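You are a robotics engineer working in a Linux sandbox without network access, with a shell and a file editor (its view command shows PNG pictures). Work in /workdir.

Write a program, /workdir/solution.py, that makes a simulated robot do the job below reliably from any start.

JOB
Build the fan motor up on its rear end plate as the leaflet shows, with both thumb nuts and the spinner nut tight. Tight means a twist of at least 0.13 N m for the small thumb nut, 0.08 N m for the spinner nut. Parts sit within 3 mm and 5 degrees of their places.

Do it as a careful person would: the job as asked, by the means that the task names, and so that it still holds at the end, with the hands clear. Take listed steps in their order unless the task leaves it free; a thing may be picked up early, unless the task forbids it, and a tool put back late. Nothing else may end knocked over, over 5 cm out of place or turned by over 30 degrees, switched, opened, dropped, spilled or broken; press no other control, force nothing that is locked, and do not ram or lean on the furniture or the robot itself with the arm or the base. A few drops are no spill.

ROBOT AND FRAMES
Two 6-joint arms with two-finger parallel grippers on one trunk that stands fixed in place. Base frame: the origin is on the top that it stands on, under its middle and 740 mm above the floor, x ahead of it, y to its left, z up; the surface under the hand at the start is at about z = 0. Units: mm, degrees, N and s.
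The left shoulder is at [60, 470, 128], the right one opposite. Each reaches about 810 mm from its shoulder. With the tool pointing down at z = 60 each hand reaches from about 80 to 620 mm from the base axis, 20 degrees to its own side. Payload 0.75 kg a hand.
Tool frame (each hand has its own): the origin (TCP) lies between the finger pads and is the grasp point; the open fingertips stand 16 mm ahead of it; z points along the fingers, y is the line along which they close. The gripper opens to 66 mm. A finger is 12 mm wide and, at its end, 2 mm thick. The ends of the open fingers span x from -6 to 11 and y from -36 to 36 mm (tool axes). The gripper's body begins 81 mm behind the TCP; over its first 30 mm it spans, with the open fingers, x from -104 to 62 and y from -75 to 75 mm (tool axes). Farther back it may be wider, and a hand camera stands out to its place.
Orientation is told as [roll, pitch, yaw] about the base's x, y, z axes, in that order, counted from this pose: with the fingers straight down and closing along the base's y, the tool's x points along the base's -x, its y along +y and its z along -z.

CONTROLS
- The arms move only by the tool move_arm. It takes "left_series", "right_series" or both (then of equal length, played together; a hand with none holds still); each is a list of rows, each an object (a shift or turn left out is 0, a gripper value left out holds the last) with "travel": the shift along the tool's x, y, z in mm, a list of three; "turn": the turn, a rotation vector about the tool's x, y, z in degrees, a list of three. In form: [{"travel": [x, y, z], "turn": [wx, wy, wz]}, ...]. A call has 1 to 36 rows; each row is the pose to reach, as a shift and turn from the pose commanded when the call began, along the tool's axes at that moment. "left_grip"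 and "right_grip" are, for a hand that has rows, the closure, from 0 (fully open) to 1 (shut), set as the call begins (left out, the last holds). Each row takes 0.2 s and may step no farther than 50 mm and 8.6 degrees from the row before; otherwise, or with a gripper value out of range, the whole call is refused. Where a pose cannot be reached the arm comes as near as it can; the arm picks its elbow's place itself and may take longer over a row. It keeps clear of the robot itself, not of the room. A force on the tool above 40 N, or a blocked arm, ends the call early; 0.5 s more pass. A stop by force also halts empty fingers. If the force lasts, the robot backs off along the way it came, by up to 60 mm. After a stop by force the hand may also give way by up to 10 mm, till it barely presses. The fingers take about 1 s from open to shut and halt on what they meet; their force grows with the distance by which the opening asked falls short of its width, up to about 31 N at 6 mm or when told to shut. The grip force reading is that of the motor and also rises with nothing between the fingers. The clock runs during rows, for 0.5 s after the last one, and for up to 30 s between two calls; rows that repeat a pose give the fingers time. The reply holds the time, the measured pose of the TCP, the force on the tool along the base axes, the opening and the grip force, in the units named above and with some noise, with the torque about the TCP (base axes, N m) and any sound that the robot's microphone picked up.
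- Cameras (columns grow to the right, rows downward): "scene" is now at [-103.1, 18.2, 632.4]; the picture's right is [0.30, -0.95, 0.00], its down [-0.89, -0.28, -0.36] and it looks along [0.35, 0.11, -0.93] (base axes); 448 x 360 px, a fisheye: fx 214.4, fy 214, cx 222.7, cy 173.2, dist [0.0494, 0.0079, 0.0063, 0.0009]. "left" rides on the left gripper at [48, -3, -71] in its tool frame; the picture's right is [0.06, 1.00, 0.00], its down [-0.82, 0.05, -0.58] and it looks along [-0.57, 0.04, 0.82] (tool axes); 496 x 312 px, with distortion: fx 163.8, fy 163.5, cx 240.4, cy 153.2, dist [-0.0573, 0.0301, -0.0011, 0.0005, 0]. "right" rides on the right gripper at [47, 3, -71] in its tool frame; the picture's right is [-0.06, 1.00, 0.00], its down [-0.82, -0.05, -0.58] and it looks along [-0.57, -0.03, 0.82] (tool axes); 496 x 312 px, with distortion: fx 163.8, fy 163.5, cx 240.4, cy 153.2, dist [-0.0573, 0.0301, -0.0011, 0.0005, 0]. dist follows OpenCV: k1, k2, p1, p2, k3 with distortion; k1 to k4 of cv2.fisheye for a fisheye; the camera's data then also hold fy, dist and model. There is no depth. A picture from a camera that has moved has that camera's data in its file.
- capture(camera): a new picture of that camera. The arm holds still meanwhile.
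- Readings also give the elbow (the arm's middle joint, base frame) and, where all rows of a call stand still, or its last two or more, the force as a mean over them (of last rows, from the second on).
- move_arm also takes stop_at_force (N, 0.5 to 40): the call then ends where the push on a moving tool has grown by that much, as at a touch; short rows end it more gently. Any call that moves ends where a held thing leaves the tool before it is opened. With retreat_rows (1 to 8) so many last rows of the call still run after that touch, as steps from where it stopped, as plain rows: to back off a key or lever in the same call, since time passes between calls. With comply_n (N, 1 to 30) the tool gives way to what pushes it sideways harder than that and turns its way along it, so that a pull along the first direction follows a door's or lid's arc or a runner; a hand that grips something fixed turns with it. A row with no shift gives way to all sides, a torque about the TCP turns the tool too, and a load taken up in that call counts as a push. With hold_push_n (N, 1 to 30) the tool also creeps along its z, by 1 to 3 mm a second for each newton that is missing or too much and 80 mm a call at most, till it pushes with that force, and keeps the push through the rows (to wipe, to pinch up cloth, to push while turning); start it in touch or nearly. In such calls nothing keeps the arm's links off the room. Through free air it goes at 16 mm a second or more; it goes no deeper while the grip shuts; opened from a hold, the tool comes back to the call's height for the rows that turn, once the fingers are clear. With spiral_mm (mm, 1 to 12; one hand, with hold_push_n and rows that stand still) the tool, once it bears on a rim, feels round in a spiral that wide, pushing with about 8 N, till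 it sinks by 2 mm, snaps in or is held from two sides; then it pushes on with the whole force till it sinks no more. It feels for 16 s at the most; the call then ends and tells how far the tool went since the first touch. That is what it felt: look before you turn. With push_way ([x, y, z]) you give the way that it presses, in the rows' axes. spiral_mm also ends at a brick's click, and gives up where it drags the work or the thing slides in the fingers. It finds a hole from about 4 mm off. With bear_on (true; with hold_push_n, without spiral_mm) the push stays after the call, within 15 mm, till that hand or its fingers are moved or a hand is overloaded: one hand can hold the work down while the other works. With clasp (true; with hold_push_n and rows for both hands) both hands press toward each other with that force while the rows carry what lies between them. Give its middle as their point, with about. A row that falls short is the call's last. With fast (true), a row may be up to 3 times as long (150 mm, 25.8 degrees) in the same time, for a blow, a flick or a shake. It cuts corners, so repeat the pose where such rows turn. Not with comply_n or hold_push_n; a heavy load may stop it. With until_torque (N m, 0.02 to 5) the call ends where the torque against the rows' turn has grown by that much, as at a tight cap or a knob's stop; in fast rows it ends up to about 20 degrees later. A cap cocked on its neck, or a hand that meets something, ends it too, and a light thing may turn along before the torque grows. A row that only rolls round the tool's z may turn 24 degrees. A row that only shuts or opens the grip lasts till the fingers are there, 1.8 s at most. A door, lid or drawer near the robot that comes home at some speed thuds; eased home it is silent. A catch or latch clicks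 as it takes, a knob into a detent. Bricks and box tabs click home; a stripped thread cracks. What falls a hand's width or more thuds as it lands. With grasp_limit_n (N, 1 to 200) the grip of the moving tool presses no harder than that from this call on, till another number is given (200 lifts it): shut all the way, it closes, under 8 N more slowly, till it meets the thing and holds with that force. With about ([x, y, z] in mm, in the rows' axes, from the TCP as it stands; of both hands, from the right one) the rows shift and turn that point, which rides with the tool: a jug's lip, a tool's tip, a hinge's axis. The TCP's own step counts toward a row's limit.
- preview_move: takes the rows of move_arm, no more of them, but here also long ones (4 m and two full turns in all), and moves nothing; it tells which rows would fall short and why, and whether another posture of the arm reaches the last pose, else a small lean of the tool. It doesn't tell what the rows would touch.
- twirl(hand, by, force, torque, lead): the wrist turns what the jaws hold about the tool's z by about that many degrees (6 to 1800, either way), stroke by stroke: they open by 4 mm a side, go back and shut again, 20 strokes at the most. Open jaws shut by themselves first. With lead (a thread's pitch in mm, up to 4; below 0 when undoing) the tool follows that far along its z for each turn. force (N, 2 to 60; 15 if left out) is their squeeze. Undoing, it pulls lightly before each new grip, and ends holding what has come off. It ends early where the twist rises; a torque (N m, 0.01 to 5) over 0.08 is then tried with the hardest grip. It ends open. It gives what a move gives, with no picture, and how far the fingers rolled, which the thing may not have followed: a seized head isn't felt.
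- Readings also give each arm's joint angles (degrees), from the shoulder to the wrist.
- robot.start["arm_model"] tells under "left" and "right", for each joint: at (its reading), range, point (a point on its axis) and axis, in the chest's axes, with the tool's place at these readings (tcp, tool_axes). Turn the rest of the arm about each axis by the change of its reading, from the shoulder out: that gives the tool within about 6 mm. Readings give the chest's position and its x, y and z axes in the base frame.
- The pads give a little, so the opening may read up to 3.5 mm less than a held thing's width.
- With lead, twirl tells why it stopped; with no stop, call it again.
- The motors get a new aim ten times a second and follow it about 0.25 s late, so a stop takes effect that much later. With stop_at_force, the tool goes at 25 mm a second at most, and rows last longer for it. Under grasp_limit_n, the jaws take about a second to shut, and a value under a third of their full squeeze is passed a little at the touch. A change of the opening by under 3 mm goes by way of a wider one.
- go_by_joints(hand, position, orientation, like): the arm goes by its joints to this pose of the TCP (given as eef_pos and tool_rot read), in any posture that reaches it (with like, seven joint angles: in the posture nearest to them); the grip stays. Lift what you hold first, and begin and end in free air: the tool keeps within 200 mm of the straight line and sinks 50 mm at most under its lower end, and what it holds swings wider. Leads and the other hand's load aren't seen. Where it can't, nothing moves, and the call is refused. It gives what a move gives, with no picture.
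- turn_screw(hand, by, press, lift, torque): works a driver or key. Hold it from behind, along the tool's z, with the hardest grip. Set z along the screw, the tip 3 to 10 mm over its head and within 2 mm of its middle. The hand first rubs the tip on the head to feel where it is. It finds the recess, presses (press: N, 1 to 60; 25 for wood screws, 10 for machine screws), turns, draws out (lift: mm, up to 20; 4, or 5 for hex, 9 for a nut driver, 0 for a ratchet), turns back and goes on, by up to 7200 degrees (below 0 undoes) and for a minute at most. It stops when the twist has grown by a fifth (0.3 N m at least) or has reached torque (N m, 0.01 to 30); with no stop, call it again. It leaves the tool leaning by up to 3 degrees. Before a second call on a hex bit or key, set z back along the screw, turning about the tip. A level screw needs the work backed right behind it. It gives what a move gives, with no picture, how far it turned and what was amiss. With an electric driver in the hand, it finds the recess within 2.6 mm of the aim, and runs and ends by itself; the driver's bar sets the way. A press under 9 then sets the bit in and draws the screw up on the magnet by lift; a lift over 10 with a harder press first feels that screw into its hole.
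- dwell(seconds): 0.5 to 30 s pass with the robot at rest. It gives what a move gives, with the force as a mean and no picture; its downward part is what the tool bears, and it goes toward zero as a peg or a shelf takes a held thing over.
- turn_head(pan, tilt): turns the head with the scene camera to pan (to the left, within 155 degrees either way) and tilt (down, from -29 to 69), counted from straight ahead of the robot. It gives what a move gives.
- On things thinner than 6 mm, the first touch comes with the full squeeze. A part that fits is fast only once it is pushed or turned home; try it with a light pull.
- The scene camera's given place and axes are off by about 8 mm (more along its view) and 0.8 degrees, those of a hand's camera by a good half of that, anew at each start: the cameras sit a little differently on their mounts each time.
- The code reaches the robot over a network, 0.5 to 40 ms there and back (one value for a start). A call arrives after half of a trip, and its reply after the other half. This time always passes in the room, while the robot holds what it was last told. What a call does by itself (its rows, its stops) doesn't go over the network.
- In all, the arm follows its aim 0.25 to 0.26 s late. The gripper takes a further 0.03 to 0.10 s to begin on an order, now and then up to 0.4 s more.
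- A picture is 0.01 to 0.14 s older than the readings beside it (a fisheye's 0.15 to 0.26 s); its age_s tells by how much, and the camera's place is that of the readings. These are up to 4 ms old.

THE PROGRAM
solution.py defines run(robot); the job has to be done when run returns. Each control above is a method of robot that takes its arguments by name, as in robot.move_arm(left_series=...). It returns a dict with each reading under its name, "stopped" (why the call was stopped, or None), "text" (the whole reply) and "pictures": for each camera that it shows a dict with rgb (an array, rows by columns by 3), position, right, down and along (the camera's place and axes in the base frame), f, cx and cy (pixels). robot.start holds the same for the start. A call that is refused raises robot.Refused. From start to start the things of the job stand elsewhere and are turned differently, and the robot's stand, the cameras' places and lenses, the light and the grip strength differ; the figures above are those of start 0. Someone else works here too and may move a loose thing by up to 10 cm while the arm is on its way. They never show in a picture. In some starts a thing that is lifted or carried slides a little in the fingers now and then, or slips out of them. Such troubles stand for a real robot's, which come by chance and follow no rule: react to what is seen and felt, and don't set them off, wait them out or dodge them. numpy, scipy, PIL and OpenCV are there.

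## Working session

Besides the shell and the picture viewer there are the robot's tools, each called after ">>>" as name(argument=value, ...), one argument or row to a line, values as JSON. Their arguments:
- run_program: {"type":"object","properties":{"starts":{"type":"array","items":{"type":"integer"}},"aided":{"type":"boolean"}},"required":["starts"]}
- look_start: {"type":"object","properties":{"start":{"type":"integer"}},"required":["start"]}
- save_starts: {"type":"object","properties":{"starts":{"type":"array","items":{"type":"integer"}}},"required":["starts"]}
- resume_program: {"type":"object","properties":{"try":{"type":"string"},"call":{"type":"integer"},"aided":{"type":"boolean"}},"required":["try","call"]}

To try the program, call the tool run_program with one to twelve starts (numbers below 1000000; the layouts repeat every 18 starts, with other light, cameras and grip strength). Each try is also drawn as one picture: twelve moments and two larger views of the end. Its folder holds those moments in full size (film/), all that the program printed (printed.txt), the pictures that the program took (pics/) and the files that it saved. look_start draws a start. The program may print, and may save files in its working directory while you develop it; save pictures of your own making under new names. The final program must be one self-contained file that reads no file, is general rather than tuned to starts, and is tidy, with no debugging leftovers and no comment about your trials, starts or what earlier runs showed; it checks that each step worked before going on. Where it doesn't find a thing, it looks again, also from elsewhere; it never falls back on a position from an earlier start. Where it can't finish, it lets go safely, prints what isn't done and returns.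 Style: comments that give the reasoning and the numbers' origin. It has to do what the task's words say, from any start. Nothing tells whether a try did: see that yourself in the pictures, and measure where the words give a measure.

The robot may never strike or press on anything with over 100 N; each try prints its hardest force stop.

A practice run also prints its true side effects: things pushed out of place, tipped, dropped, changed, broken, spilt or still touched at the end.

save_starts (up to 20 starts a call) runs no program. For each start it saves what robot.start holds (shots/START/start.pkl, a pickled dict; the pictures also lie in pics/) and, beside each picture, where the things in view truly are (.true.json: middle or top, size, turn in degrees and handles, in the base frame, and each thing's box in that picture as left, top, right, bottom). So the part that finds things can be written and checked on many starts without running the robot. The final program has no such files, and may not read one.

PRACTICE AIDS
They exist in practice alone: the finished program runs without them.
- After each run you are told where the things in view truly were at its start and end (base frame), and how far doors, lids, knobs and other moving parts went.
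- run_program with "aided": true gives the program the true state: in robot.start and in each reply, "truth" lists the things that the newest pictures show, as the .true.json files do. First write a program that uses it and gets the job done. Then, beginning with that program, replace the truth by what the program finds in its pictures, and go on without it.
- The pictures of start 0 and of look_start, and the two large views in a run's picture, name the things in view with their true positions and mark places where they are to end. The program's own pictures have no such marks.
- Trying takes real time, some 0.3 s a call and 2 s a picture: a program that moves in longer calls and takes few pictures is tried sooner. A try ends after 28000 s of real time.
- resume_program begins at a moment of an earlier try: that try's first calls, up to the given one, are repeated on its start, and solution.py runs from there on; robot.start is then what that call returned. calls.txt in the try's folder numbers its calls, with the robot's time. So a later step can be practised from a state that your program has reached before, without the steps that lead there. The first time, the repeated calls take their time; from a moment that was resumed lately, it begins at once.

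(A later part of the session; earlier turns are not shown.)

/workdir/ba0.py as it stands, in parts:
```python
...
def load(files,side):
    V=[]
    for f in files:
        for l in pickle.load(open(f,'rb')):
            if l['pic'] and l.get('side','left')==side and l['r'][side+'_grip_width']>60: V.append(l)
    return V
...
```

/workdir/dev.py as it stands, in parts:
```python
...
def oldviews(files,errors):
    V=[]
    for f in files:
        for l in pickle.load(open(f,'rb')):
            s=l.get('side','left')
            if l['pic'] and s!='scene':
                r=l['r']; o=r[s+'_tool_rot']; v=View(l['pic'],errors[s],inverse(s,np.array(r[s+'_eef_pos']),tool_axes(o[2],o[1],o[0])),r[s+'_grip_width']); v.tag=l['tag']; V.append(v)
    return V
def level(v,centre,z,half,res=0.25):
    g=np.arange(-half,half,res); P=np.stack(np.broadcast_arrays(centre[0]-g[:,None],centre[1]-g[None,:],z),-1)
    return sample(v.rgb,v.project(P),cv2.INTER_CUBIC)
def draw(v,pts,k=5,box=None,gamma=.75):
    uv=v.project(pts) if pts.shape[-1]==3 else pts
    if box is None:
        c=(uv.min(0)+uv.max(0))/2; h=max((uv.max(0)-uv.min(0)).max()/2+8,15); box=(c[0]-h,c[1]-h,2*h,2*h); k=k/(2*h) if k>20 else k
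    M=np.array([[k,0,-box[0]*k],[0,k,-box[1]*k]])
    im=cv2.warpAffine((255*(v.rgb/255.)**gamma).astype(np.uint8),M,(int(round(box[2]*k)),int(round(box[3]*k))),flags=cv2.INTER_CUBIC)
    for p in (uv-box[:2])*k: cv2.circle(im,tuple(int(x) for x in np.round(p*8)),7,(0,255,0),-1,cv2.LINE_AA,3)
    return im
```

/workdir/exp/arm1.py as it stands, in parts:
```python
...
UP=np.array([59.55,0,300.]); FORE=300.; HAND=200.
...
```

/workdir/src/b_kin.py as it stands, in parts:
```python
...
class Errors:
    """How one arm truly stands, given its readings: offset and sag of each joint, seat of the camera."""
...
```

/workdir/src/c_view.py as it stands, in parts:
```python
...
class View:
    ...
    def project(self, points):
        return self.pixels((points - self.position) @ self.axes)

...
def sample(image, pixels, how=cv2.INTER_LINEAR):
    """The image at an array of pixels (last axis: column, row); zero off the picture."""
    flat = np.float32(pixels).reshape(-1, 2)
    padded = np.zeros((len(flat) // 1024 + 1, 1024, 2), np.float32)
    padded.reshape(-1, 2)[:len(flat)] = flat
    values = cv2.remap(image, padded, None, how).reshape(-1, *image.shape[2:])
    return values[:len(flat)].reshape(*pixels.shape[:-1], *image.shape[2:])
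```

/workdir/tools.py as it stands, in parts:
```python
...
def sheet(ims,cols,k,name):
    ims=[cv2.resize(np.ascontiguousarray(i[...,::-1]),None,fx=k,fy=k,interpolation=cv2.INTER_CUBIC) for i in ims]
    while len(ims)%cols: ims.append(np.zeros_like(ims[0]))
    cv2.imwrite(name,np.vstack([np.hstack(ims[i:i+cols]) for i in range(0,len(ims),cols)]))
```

View /workdir/v/a.png

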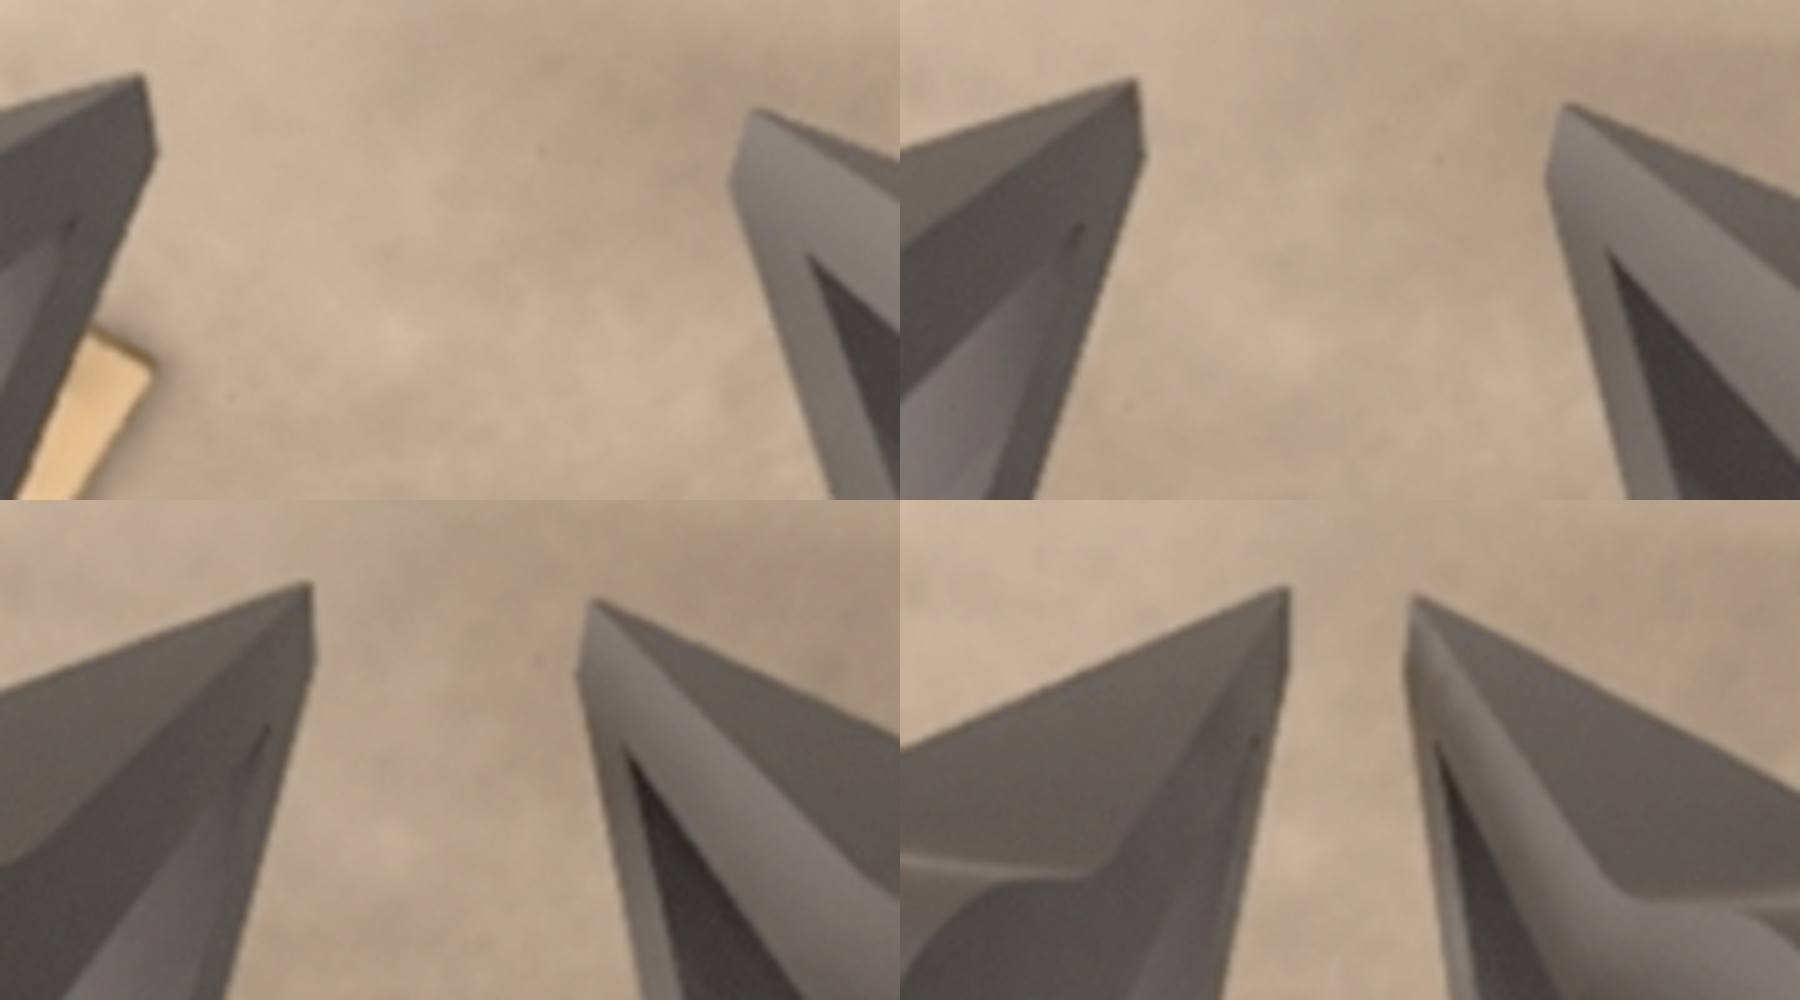

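```bash
cd /workdir; sed -i 's/M=np.array(\[\[k,0,-box\[0\]\*k\],\[0,k,-box\[1\]\*k\]\])/M=np.array([[k,0,-box[0]*k],[0,k,-box[1]*k]],float)/' dev.py; cat > t3.py <<'E'
from dev import *
err={s:Errors(s,v) for s,v in pickle.load(open('exp/err1.pkl','rb')).items()}
V=oldviews(['runs/006_start1/log.pkl'],err)
def grid(im,res,step=10):
    im=im.copy(); n=im.shape[0]; c=n//2
    for k in range(-8,9):
        p=int(c+k*step/res)
        if 0<=p<n: cv2.line(im,(p,0),(p,8 if k else 20),(0,255,0)); cv2.line(im,(0,p),(8 if k else 20,p),(0,255,0))
    return im
def side(v,c,half,z0,z1,res=.25):
    d=np.array([c[0],c[1],0])-v.position*[1,1,0]; d/=np.linalg.norm(d); t=np.cross(UP,d)
    a=np.arange(-half,half,res); z=np.arange(z1,z0,-res); P=np.array([c[0],c[1],0])+a[None,:,None]*t+z[:,None,None]*UP
    return sample(v.rgb,v.project(P),cv2.INTER_CUBIC)
ims=[grid(level(V[i],(315,97),z,75,.25),.25) for i,z in ((18,33),(19,33),(20,33))]
W=oldviews(['runs/005_start1/log.pkl'],err)
ims+=[grid(side(V[9],(315,97),75,-5,145),.25),grid(side(V[22],(172,175),75,-5,145),.25),grid(side(V[8],(315,97),75,-5,145),.25)]
sheet(ims,3,1,'v/a.png')
E
python3 t3.py
```

```text
(no output)
```

View /workdir/v/a.png

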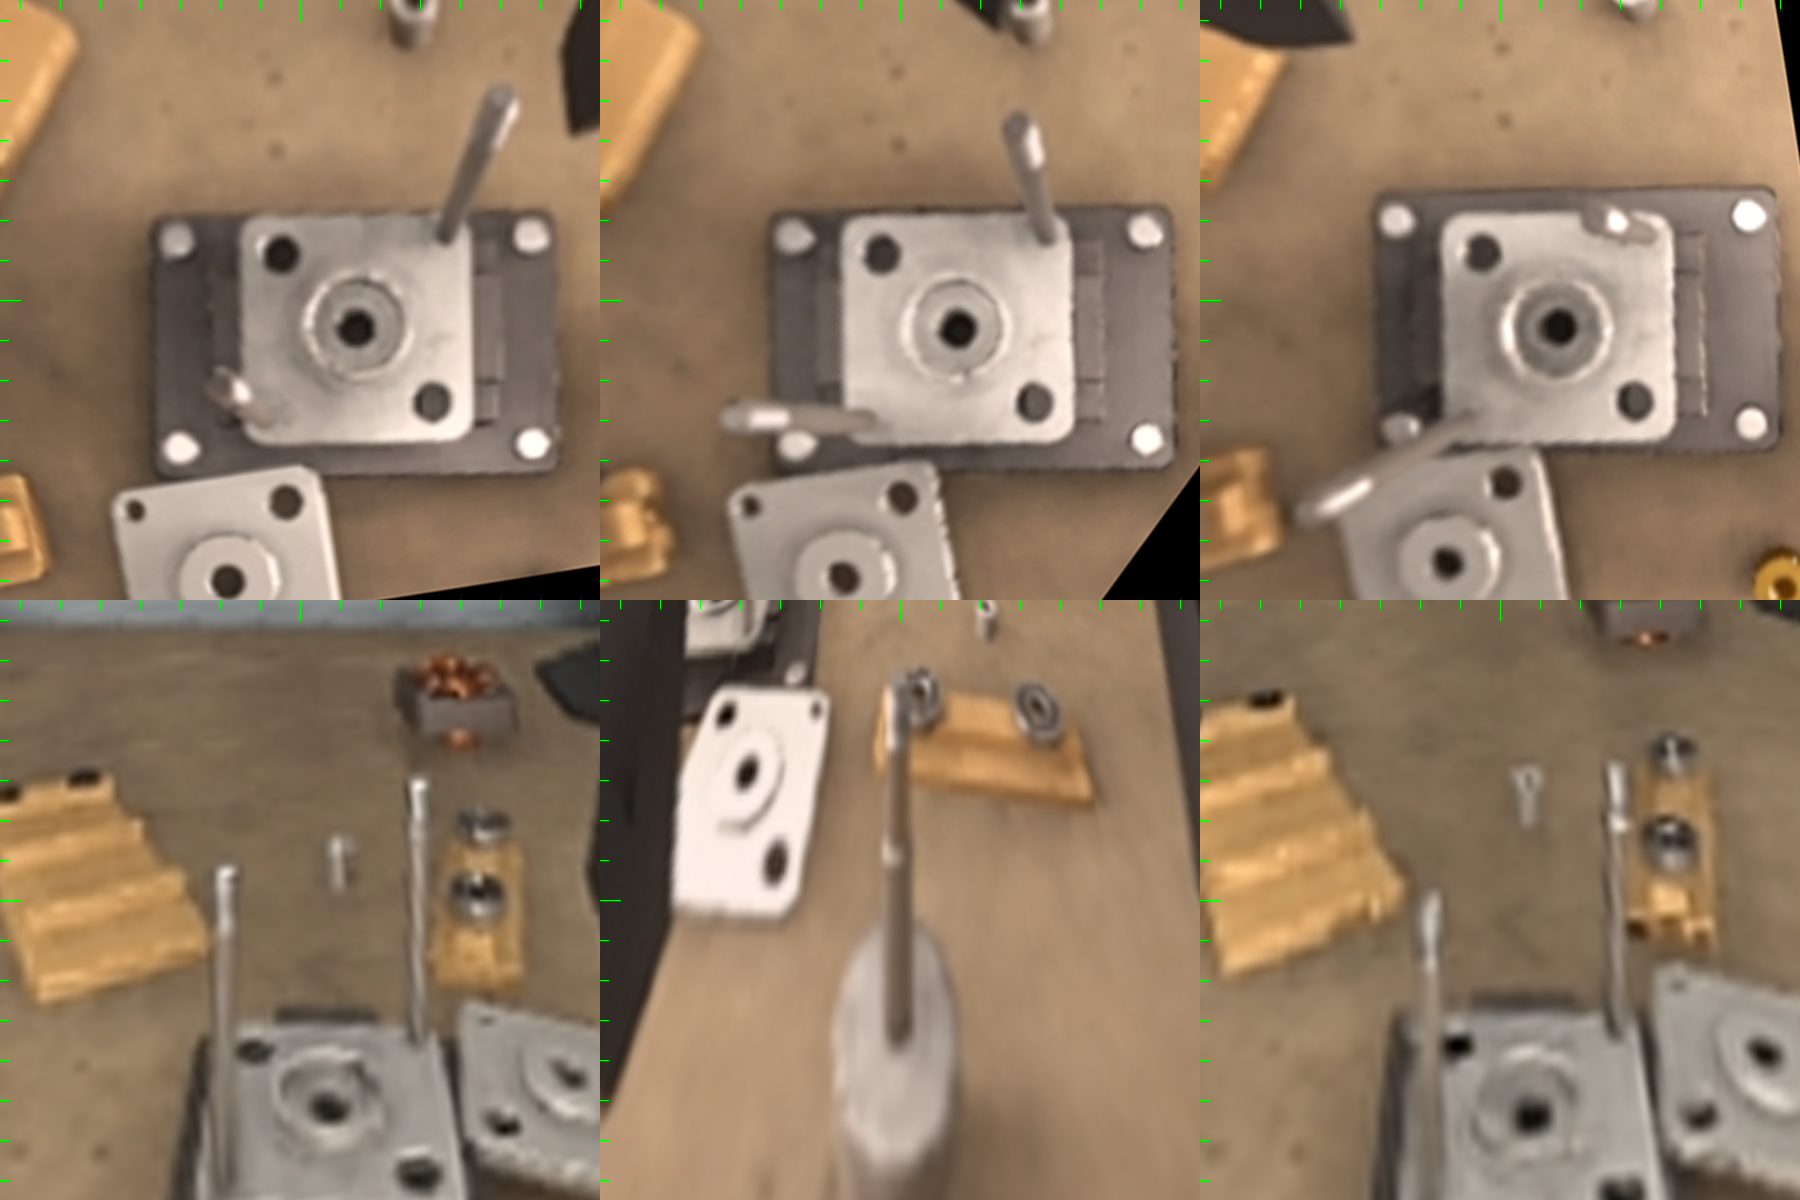

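```bash
cd /workdir; ls; wc -l src/*; cat src/a_head.py src/b_kin.py src/c_view.py
```

```text
ba0.py
dev.py
exp
fit0.py
kin.py
pics
runs
shots
solution.py
src
start0
t1.py
t2.py
t3.py
tools.py
v
    8 src/a_head.py
  113 src/b_kin.py
   59 src/c_view.py
   89 src/d_calib.py
   64 src/e_edges.py
  333 total
"""Builds the fan motor on its rear end plate, in the order of the leaflet."""
import cv2
import numpy as np
from scipy.optimize import least_squares
from scipy.spatial import ConvexHull
from scipy.spatial.transform import Rotation

UP = np.array([0.0, 0.0, 1.0])


# ---------------------------------------------------------------- kinematics

DOWN = np.diag([-1.0, 1.0, -1.0])       # tool axes at orientation [0, 0, 0]
# Link lengths, from robot.start["arm_model"].
UPPER_ARM = np.array([59.55, 0.0, 300.0])
FOREARM = 300.0
HAND = 200.0
SIGN = {"left": 1, "right": -1}


def turn(vector):
    """Rotation matrix of a rotation vector in degrees."""
    return Rotation.from_rotvec(vector, degrees=True).as_matrix()


def turn_between(a, b):
    """Rotation vector in degrees (outer frame) that takes the axes a to b."""
    return Rotation.from_matrix(b @ a.T).as_rotvec(degrees=True)


def about_y(angle):
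    c, s = np.cos(np.radians(angle)), np.sin(np.radians(angle))
    return np.array([[c, 0, s], [0, 1, 0], [-s, 0, c]])


def about_z(angle):
    c, s = np.cos(np.radians(angle)), np.sin(np.radians(angle))
    return np.array([[c, -s, 0], [s, c, 0], [0, 0, 1]])


def tool_axes(yaw, pitch=0.0, roll=0.0):
    return Rotation.from_euler("xyz", [roll, pitch, yaw], degrees=True).as_matrix() @ DOWN


def wrap(angle, period=360.0):
    return (angle + period / 2) % period - period / 2


def shoulder(side):
    return np.array([60.0, 470.0 * SIGN[side], 128.0])


def forward(side, q):
    """Tool position and axes for six joint angles."""
    s = SIGN[side]
    axes = about_z(-s * q[0]) @ about_y(q[1])
    elbow = shoulder(side) + axes @ UPPER_ARM
    axes = axes @ about_y(q[2])
    wrist = elbow + axes[:, 2] * FOREARM
    axes = axes @ about_z(-s * q[3]) @ about_y(q[4]) @ about_z(-s * q[5])
    return wrist + axes[:, 2] * HAND, axes


def inverse(side, position, axes):
    """Joint angles, elbow up. Beyond its reach the arm comes out straight."""
    s = SIGN[side]
    wrist = position - axes[:, 2] * HAND - shoulder(side)
    span, upper = np.linalg.norm(wrist), np.linalg.norm(UPPER_ARM)
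    crank = np.arctan2(UPPER_ARM[0], UPPER_ARM[2])
    lift = np.arccos(np.clip((upper**2 + span**2 - FOREARM**2) / (2 * upper * span), -1, 1))
    bend = np.arccos(np.clip((span**2 - upper**2 - FOREARM**2) / (2 * upper * FOREARM), -1, 1))
    swing, q1, q2 = np.degrees([np.arctan2(wrist[1], wrist[0]),
                                np.arctan2(np.hypot(*wrist[:2]), wrist[2]) - lift - crank,
                                bend + crank])
    m = (about_z(swing) @ about_y(q1 + q2)).T @ axes
    q3, q4, q5 = np.degrees([np.arctan2(m[1, 2], m[0, 2]), np.arccos(m[2, 2]),
                             np.arctan2(m[2, 1], -m[2, 0])])
    return np.array([-s * swing, q1, q2, -s * q3, q4, -s * q5])


def gravity(side, q):
    """How much of its full gravity load each joint bears (about 1 when stretched out)."""
    upper = np.sin(np.radians(q[1] + 11.2))
    fore = np.sin(np.radians(q[1] + q[2]))
    hand = about_y(q[1] + q[2]) @ about_z(-SIGN[side] * q[3]) @ about_y(q[4])[:, 2]
    return np.array([0, 0.75 * upper + 0.55 * fore + 0.2 * hand[0], fore + 0.35 * hand[0],
                     SIGN[side] * hand[1] * np.cos(np.radians(q[1] + q[2] - 90)), hand[0], 0])


# Where the hand cameras sit in the tool frame, by the data beside their pictures.
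MOUNT = {"left": (np.array([47.7, -2.6, -71.8]), turn([-28.07, -26.47, 83.63])),
         "right": (np.array([47.3, 2.9, -71.5]), turn([-26.86, -28.53, 90.21]))}


class Errors:
    """How one arm truly stands, given its readings: offset and sag of each joint, seat of the camera."""

    SPREAD = np.array([1, 1, 1.5, 2, 2, 3, 1, 1, 1, 1, 2, 2, 2, 0.3, 0.3, 0.3])

    def __init__(self, side, values=None):
        self.side = side
        self.values = np.zeros(len(self.SPREAD)) if values is None else values

    def joint_error(self, q):
        return self.values[:6] + np.r_[0, self.values[6:10], 0] * gravity(self.side, q)

    def tool(self, q):
        return forward(self.side, q + self.joint_error(q))

    def mount(self):
        position, axes = MOUNT[self.side]
        return position + self.values[10:13], turn(self.values[13:16]) @ axes

    def camera(self, q):
        (position, axes), (offset, turned) = self.tool(q), self.mount()
        return position + axes @ offset, axes @ turned

    def joints(self, position, axes):
        """The readings at which the tool truly has this pose."""
        true = inverse(self.side, position, axes)
        return true - self.joint_error(true - self.joint_error(true))


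# ------------------------------------------------------------------ pictures

class View:
    """A picture of a hand camera, with the joint readings and the opening at that moment."""

    def __init__(self, picture, errors, q, opening):
        self.rgb = picture["rgb"]
        self.matrix = np.array([[picture["f"], 0, picture["cx"]], [0, picture["fy"], picture["cy"]], [0, 0, 1.0]])
        self.dist = np.array(picture["dist"], float)
        self.side, self.q, self.opening = errors.side, q, opening
        self.place(errors)
        self._tensor = None

    def place(self, errors):
        self.position, self.axes = errors.camera(self.q)
        self.tool_position, self.tool_axes = errors.tool(self.q)

    def pixels(self, local):
        """Pixels of points in the camera's frame; those far out of view come to lie off the picture."""
        depth = np.maximum(local[..., 2], 1e-3)
        x, y = np.clip(local[..., 0] / depth, -2, 2), np.clip(local[..., 1] / depth, -2, 2)
        k1, k2, p1, p2 = self.dist[:4]
        r = x * x + y * y
        gain = 1 + k1 * r + k2 * r * r
        u = x * gain + 2 * p1 * x * y + p2 * (r + 2 * x * x)
        v = y * gain + 2 * p2 * x * y + p1 * (r + 2 * y * y)
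        return np.stack([u * self.matrix[0, 0] + self.matrix[0, 2], v * self.matrix[1, 1] + self.matrix[1, 2]], -1)

    def project(self, points):
        return self.pixels((points - self.position) @ self.axes)

    def local_rays(self, pixels):
        flat = cv2.undistortPoints(np.float64(pixels).reshape(-1, 1, 2), self.matrix, self.dist).reshape(-1, 2)
        rays = np.c_[flat, np.ones(len(flat))]
        return rays / np.linalg.norm(rays, axis=1, keepdims=True)

    def on_level(self, pixels, height):
        rays = self.local_rays(pixels) @ self.axes.T
        return self.position + rays * ((height - self.position[2]) / rays[:, 2])[:, None]

    def tensor(self):
        """Colour gradient products (xx, xy, yy): an edge shows in them whichever side is brighter."""
        if self._tensor is None:
            image = cv2.GaussianBlur(np.float32(self.rgb), (0, 0), 0.6)
            gx = cv2.Scharr(image, -1, 1, 0, scale=1 / 32)
            gy = cv2.Scharr(image, -1, 0, 1, scale=1 / 32)
            self._tensor = np.dstack([(gx * gx).mean(2), (gx * gy).mean(2), (gy * gy).mean(2)])
        return self._tensor


def sample(image, pixels, how=cv2.INTER_LINEAR):
    """The image at an array of pixels (last axis: column, row); zero off the picture."""
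    flat = np.float32(pixels).reshape(-1, 2)
    padded = np.zeros((len(flat) // 1024 + 1, 1024, 2), np.float32)
    padded.reshape(-1, 2)[:len(flat)] = flat
    values = cv2.remap(image, padded, None, how).reshape(-1, *image.shape[2:])
    return values[:len(flat)].reshape(*pixels.shape[:-1], *image.shape[2:])
```

```bash
cd /workdir; cat src/d_calib.py src/e_edges.py dev.py tools.py exp/arm1.py
```

```text
# --------------------------------------------------------------- calibration

def feature_tracks(views):
    """Spots seen in three or more views: arrays of the view, the spot and its ray in the camera."""
    sift = cv2.SIFT_create(contrastThreshold=0.015, enable_precise_upscale=True)
    rays, descriptors = [], []
    for view in views:
        keys, found = sift.detectAndCompute(cv2.cvtColor(view.rgb, cv2.COLOR_RGB2GRAY), view.free())
        small = [i for i, key in enumerate(keys) if key.size < 8]     # large ones shift with the perspective
        rays.append(view.local_rays([keys[i].pt for i in small]) if len(small) > 1 else None)
        descriptors.append(found[small] if len(small) > 1 else None)
    parent = {}

    def root(node):
        while parent.setdefault(node, node) != node:
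            node = parent[node]
        return node

    for i, one in enumerate(views):
        for j, other in enumerate(views[:i]):
            if rays[i] is None or rays[j] is None:
                continue
            pairs = np.array([(best.queryIdx, best.trainIdx)
                              for best, second in cv2.BFMatcher().knnMatch(descriptors[i], descriptors[j], k=2)
                              if best.distance < 0.7 * second.distance]).reshape(-1, 2).astype(int)
            a, b = rays[i][pairs[:, 0]], rays[j][pairs[:, 1]]
            # Two rays of one spot lie in a plane with the baseline, to within the readings' error.
            normal = np.cross(a @ one.axes.T, one.position - other.position)
            near = abs((normal * (b @ other.axes.T)).sum(1)) < 0.15 * np.linalg.norm(normal, axis=1)
            if near.sum() < 10:
                continue
            a, b, pairs = a[near], b[near], pairs[near]
            _, good = cv2.findEssentialMat(a[:, :2] / a[:, 2:], b[:, :2] / b[:, 2:], np.eye(3), cv2.RANSAC, 0.999, 0.004)
            if good is not None and good.sum() >= 9:
                for x, y in pairs[good[:, 0] > 0]:
                    parent[root((i, x))] = root((j, y))
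    groups = {}
    for node in list(parent):
        groups.setdefault(root(node), []).append(node)
    tracks = [g for g in groups.values() if len(g) >= 3 and len({i for i, _ in g}) == len(g)]
    return (np.array([i for g in tracks for i, _ in g], int),
            np.array([n for n, g in enumerate(tracks) for _ in g], int),
            np.array([rays[i][k] for g in tracks for i, k in g]).reshape(-1, 3))


def triangulate(origins, rays, spots, weights):
    """The point nearest to the rays of each spot."""
    across = (np.eye(3) - rays[:, :, None] * rays[:, None, :]) * weights[:, None, None]
    terms = np.concatenate([across.reshape(-1, 9), np.einsum("nij,nj->ni", across, origins)], axis=1)
    sums = np.stack([np.bincount(spots, column) for column in terms.T], axis=1)
    return np.linalg.solve(sums[:, :9].reshape(-1, 3, 3) + 1e-12 * np.eye(3), sums[:, 9:, None])[..., 0]


def calibrate(views, errors):
    """Fits both arms' errors so that the views agree on where the spots are. Returns the misfit in pixels."""
    seen_in, spots, local = feature_tracks(views)
    sides = list(errors)
    spread = np.tile(Errors.SPREAD, len(sides))
    focal = views[0].matrix[0, 0]

    def misfit(values, weights):
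        trial = {side: Errors(side, v) for side, v in zip(sides, np.split(values, len(sides)))}
        poses = [trial[view.side].camera(view.q) for view in views]
        origins = np.array([p for p, _ in poses])[seen_in]
        rays = np.einsum("nij,nj->ni", np.array([a for _, a in poses])[seen_in], local)
        points = triangulate(origins, rays, spots, weights)
        ways = points[spots] - origins
        ranges = np.linalg.norm(ways, axis=1)
        return np.cross(rays, ways) / ranges[:, None] * focal, ranges, points

    values = np.concatenate([errors[side].values for side in sides])
    weights = np.ones(len(spots))
    for tolerance in (8, 8, 4, 2, 1, 0.6, 0.4, 0.4, 0.4):
        off, ranges, points = misfit(values, weights)
        trust = 1 / (1 + (off**2).sum(1) / tolerance**2)
        weights = trust * (200 / np.maximum(ranges, 100))**2

        def residuals(v):
            return np.r_[(misfit(v, weights)[0] * np.sqrt(trust)[:, None]).ravel() / tolerance, v / spread]
        values = least_squares(residuals, values, x_scale=spread, max_nfev=2).x
    for side, v in zip(sides, np.split(values, len(sides))):
        errors[side].values = v
    for view in views:
        view.place(errors[view.side])
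    off, _, points = misfit(values, weights)
    calibrate.points, calibrate.count = points, np.bincount(seen_in[(off**2).sum(1) < 1], minlength=len(views))
    return np.median(np.linalg.norm(off, axis=1))


# -------------------------------------------------------------- edge fitting

def edge_pixels(view, points, tangents):
    """Where edge points show in a view, and the picture direction across each edge."""
    pixels = view.project(points)
    along = view.project(points + 0.1 * tangents) - pixels
    along /= np.linalg.norm(along, axis=1, keepdims=True) + 1e-9
    return pixels, along[:, ::-1] * [-1, 1]


def edge_strength(view, pixels, normals):
    """Contrast across the given directions, less that along them, in grey levels per pixel."""
    xx, xy, yy = np.moveaxis(sample(view.tensor(), pixels), -1, 0)
    nx, ny = normals[..., 0], normals[..., 1]
    return np.sqrt(np.maximum((xx - yy) * (nx * nx - ny * ny) + 4 * xy * nx * ny, 0))


def nearest_edges(view, pixels, normals, reach):
    """For each point the signed distance to the best edge within reach, and that edge's strength."""
    steps = np.arange(-np.ceil(reach) - 1, np.ceil(reach) + 1.1)
    # The tensor is read at whole pixels along one axis, since interpolation would flatten the peaks.
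    major = np.argmax(abs(normals), axis=1)
    index = np.arange(len(pixels))
    slope = normals[index, major]
    offsets = ((np.round(pixels[index, major]) - pixels[index, major])[:, None] + steps) / slope[:, None]
    profile = edge_strength(view, pixels[:, None] + offsets[..., None] * normals[:, None], normals[:, None])
    before, middle, after = profile[:, :-2], profile[:, 1:-1], profile[:, 2:]
    peak = (middle >= before) & (middle > after)
    shift = 0.5 * (before - after) / np.minimum(before - 2 * middle + after, -1e-6)
    distance = offsets[:, 1:-1] + np.clip(shift, -0.5, 0.5) / slope[:, None]
    merit = np.where(peak & (abs(distance) <= reach), np.sqrt(middle) * np.exp(-(distance / reach)**2), 0)
    best = merit.argmax(1)
    return distance[index, best], np.where(merit[index, best] > 0, middle[index, best], 0)


def fit_edges(edges_at, values, spread, reaches=(2.5, 1.8, 1.3, 1.0, 1.0), prior=None):
    """Adjusts values till the edges that edges_at(values) gives, as (view, points, tangents), lie on the pictures'.

    spread is how far each value may lie from its prior. Returns the values, their standard
    errors and the share of the edge points that found an edge."""
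    values, spread = np.array(values, float), np.array(spread, float)
    prior = values.copy() if prior is None else prior
    for reach in reaches:
        base = edges_at(values)
        moved = [edges_at(values + 0.02 * unit) for unit in np.eye(len(values))]
        rows, distances, strengths = [], [], []
        for n, (view, points, tangents) in enumerate(base):
            pixels, normals = edge_pixels(view, points, tangents)
            distance, strength = nearest_edges(view, pixels, normals, reach)
            rows.append(np.stack([((view.project(m[n][1]) - pixels) * normals).sum(1) / 0.02 for m in moved], 1))
            distances.append(distance)
            strengths.append(strength)
        rows, distance, strength = np.vstack(rows), np.concatenate(distances), np.concatenate(strengths)
        step = np.zeros(len(values))
        for _ in range(4):
            # Half a pixel of error for each point, as neighbours share theirs; faint edges count less.
            weight = strength**2 / (strength**2 + 36) / (1 + ((distance - rows @ step) / (0.4 * reach))**2) / 0.25
            normal = rows.T @ (rows * weight[:, None]) + np.diag(spread**-2)
            step = np.linalg.solve(normal, rows.T @ (weight * distance) + (prior - values) / spread**2)
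        values += step
    found = (strength > 2.5) & (abs(distance - rows @ step) < 0.7)
    return values, np.sqrt(np.diag(np.linalg.inv(normal))), found.sum() / max(len(found), 1)
import glob,pickle,json,sys,time
for _f in sorted(glob.glob('/workdir/src/*.py')): exec(compile(open(_f).read(),_f,'exec'))
from tools import truth,start,plot,sheet
np.set_printoptions(precision=2,suppress=True,linewidth=200)
def oldviews(files,errors):
    V=[]
    for f in files:
        for l in pickle.load(open(f,'rb')):
            s=l.get('side','left')
            if l['pic'] and s!='scene':
                r=l['r']; o=r[s+'_tool_rot']; v=View(l['pic'],errors[s],inverse(s,np.array(r[s+'_eef_pos']),tool_axes(o[2],o[1],o[0])),r[s+'_grip_width']); v.tag=l['tag']; V.append(v)
    return V
def level(v,centre,z,half,res=0.25):
    g=np.arange(-half,half,res); P=np.stack(np.broadcast_arrays(centre[0]-g[:,None],centre[1]-g[None,:],z),-1)
    return sample(v.rgb,v.project(P),cv2.INTER_CUBIC)
def draw(v,pts,k=5,box=None,gamma=.75):
    uv=v.project(pts) if pts.shape[-1]==3 else pts
    if box is None:
        c=(uv.min(0)+uv.max(0))/2; h=max((uv.max(0)-uv.min(0)).max()/2+8,15); box=(c[0]-h,c[1]-h,2*h,2*h); k=k/(2*h) if k>20 else k
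    M=np.array([[k,0,-box[0]*k],[0,k,-box[1]*k]],float)
    im=cv2.warpAffine((255*(v.rgb/255.)**gamma).astype(np.uint8),M,(int(round(box[2]*k)),int(round(box[3]*k))),flags=cv2.INTER_CUBIC)
    for p in (uv-box[:2])*k: cv2.circle(im,tuple(int(x) for x in np.round(p*8)),7,(0,255,0),-1,cv2.LINE_AA,3)
    return im
import pickle, json, numpy as np, cv2
def start(n): return pickle.load(open(f'/workdir/shots/{n}/start.pkl','rb'))
def truth(n):
    seen={}
    for c in ('scene','left','right'):
        for t in json.load(open(f'/workdir/shots/{n}/pics/000_{c}.true.json'))['things']:
            seen[(t['name'],tuple(t['centre']))]=t
    return list(seen.values())
def up(rgb,k,name):
    cv2.imwrite(name,cv2.resize(rgb[...,::-1],None,fx=k,fy=k,interpolation=cv2.INTER_CUBIC))
from scipy.spatial.transform import Rotation as Rot
def camR(p): return np.array([p['right'],p['down'],p['along']],float).T
def KD(p):
    return np.array([[p['f'],0,p['cx']],[0,p['fy'],p['cy']],[0,0,1.]]), np.array(p['dist'],float)
def ray(p,uv):
    K,D=KD(p); uv=np.array(uv,float).reshape(-1,1,2)
    n=(cv2.fisheye.undistortPoints(uv,K,D) if p['model']=='fisheye' else cv2.undistortPoints(uv,K,D)).reshape(-1,2)
    d=np.c_[n,np.ones(len(n))]@camR(p).T
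    return d/np.linalg.norm(d,axis=1,keepdims=True)
def onplane(p,uv,z=0):
    d=ray(p,uv); c=np.array(p['position'],float)
    return c+d*((z-c[2])/d[:,2])[:,None]
def proj(p,X):
    K,D=KD(p); X=(np.array(X,float).reshape(-1,3)-p['position'])@camR(p)
    if p['model']=='fisheye': return cv2.fisheye.projectPoints(X.reshape(-1,1,3),np.zeros(3),np.zeros(3),K,D)[0].reshape(-1,2)
    return cv2.projectPoints(X,np.zeros(3),np.zeros(3),K,D)[0].reshape(-1,2)
def plot(series,name,W=1400,H=260):
    """series: list of (title, [y arrays])"""
    out=[]
    for title,ys in series:
        im=np.full((H,W,3),255,np.uint8); lo=min(np.nanmin(y) for y in ys); hi=max(np.nanmax(y) for y in ys)+1e-9
        n=max(len(y) for y in ys)
        for k,y in enumerate(ys):
            pts=np.c_[50+np.arange(len(y))*(W-60)/max(n-1,1),H-10-(np.array(y)-lo)/(hi-lo)*(H-30)].astype(np.int32)
            col=[(200,0,0),(0,0,220),(0,150,0),(0,140,200),(150,0,150),(0,0,0)][k%6]
            cv2.polylines(im,[pts],False,col,1,cv2.LINE_AA)
            if n<300:
                for q in pts: cv2.circle(im,tuple(map(int,q)),2,col,-1)
        cv2.putText(im,f'{title} [{lo:.2f},{hi:.2f}]',(60,14),0,0.5,(0,0,0),1); im[-1]=0; out.append(im)
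    cv2.imwrite(name,np.vstack(out))
def sheet(ims,cols,k,name):
    ims=[cv2.resize(np.ascontiguousarray(i[...,::-1]),None,fx=k,fy=k,interpolation=cv2.INTER_CUBIC) for i in ims]
    while len(ims)%cols: ims.append(np.zeros_like(ims[0]))
    cv2.imwrite(name,np.vstack([np.hstack(ims[i:i+cols]) for i in range(0,len(ims),cols)]))
import numpy as np, cv2, pickle, time
from scipy.spatial.transform import Rotation as Rot
R0=np.diag([-1.,1,-1])
def rpy(r,p,y): return Rot.from_euler('xyz',[r,p,y],degrees=True).as_matrix()@R0
def rx(a): c,s=np.cos(a),np.sin(a); return np.array([[1,0,0],[0,c,-s],[0,s,c]])
def ry(a): c,s=np.cos(a),np.sin(a); return np.array([[c,0,s],[0,1,0],[-s,0,c]])
def rz(a): c,s=np.cos(a),np.sin(a); return np.array([[c,-s,0],[s,c,0],[0,0,1]])
UP=np.array([59.55,0,300.]); FORE=300.; HAND=200.
def fk(q,side,hand=HAND):
    """q in degrees (6); signs as read"""
    s=1 if side=='left' else -1; q=np.radians(q)
    R=rz(-s*q[0])@ry(q[1]); p=np.array([60,470*s,128.])+R@UP
    R=R@ry(q[2]); p=p+R[:,2]*FORE
    R=R@rz(-s*q[3])@ry(q[4])@rz(-s*q[5])
    return p+R[:,2]*hand,R
def ik(p,R,side,hand=HAND):
    s=1 if side=='left' else -1
    w=p-R[:,2]*hand-[60,470*s,128.]; a=np.arctan2(w[1],w[0]); r=np.hypot(w[0],w[1]); D=np.linalg.norm(w); U=np.linalg.norm(UP); o=np.arctan2(UP[0],UP[2])
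    q1=np.arctan2(r,w[2])-np.arccos(np.clip((U*U+D*D-FORE**2)/(2*U*D),-1,1))-o
    q2=np.arccos(np.clip((D*D-U*U-FORE**2)/(2*U*FORE),-1,1))+o
    M=(rz(a)@ry(q1+q2)).T@R
    q3=np.arctan2(M[1,2],M[0,2]); q4=np.arccos(M[2,2]); q5=np.arctan2(M[2,1],-M[2,0])
    return np.degrees([-s*a,q1,q2,-s*q3,q4,-s*q5])
def jac(q,side):
    p,R=fk(q,side); J=np.zeros((6,6))
    for i in range(6):
        d=np.array(q,float); d[i]+=1e-3; p2,R2=fk(d,side)
        J[:3,i]=(p2-p)/np.radians(1e-3)/1000; J[3:,i]=Rot.from_matrix(R2@R.T).as_rotvec()/np.radians(1e-3)
    return J
BAND=np.array([.27,.55,.45,.25,.12,.27])
def sag(q):
    a=np.radians(q); r1=305.9*np.sin(a[1]+.196); r2=300*np.sin(a[1]+a[2])
    return np.array([0,.45*(r1+r2*.75)/400,.45*r2/300,0,0,0])
class Arm:
    def __init__(s,robot,side):
        s.robot=robot; s.side=side; s.read(robot.start); s.u=s.q-sag(s.q); s.s=np.zeros(6); s.log=[]
    def read(s,r):
        s.r=r; s.p=np.array(r[s.side+'_eef_pos'],float); s.R=rpy(*r[s.side+'_tool_rot']); s.q=ik(s.p,s.R,s.side)
    def reset(s,p,o):
        s.read(s.robot.go_by_joints(hand=s.side,position=list(map(float,p)),orientation=o)); s.u=ik(np.array(p,float),rpy(*o),s.side); s.s=np.zeros(6)
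    def send(s,us,grip=None,**kw):
        p0,R0=fk(s.u,s.side); rows=[]
        for u in us:
            p,R=fk(u,s.side); rows.append({'travel':(R0.T@(p-p0)).tolist(),'turn':Rot.from_matrix(R0.T@R).as_rotvec(degrees=True).tolist()})
        a={s.side+'_series':rows}
        if grip is not None: a[s.side+'_grip']=grip
        s.read(s.robot.move_arm(**a,**kw)); s.u=np.array(us[-1]); return s.r
    def go(s,p,R,step=35,hold=1,**kw):
        p=np.array(p,float); w=Rot.from_matrix(R@s.R.T).as_rotvec()
        n=int(max(1,np.ceil(np.linalg.norm(p-s.p)/step),np.ceil(np.degrees(np.linalg.norm(w))/6.5)))
        qs=[s.q]+[ik(s.p+(p-s.p)*i/n,Rot.from_rotvec(w*i/n).as_matrix()@s.R,s.side) for i in range(1,n+1)]
        assert np.linalg.norm(fk(qs[-1],s.side)[0]-p)<.1,'out of reach'
        off=s.u+sag(s.q)-s.q-s.s; st=s.s.copy(); us=[]
        for a,b in zip(qs,qs[1:]):
            st=np.where(abs(b-a)>.03,np.sign(b-a)*BAND,st); us.append(b-sag(b)+st+off)
        q0,u0,s0=s.q,s.u,s.s
        s.send(us+[us[-1]]*hold,**kw)
        raw=s0+(s.u+sag(s.q)-u0-sag(q0))-(s.q-q0)
        s.s=np.clip(raw,-1.6*BAND,1.6*BAND); moved=abs(s.q-q0)>.15
        s.s=np.where(moved&(np.sign(s.q-q0)==np.sign(st)),st,s.s)
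        s.log.append(dict(want=qs[-1],q=s.q,u=s.u,q0=q0,p=s.p,pw=p,n=n,hold=hold))
        return s.r
    def still(s,n=1,**kw): return s.send([s.u]*n,**kw)
```

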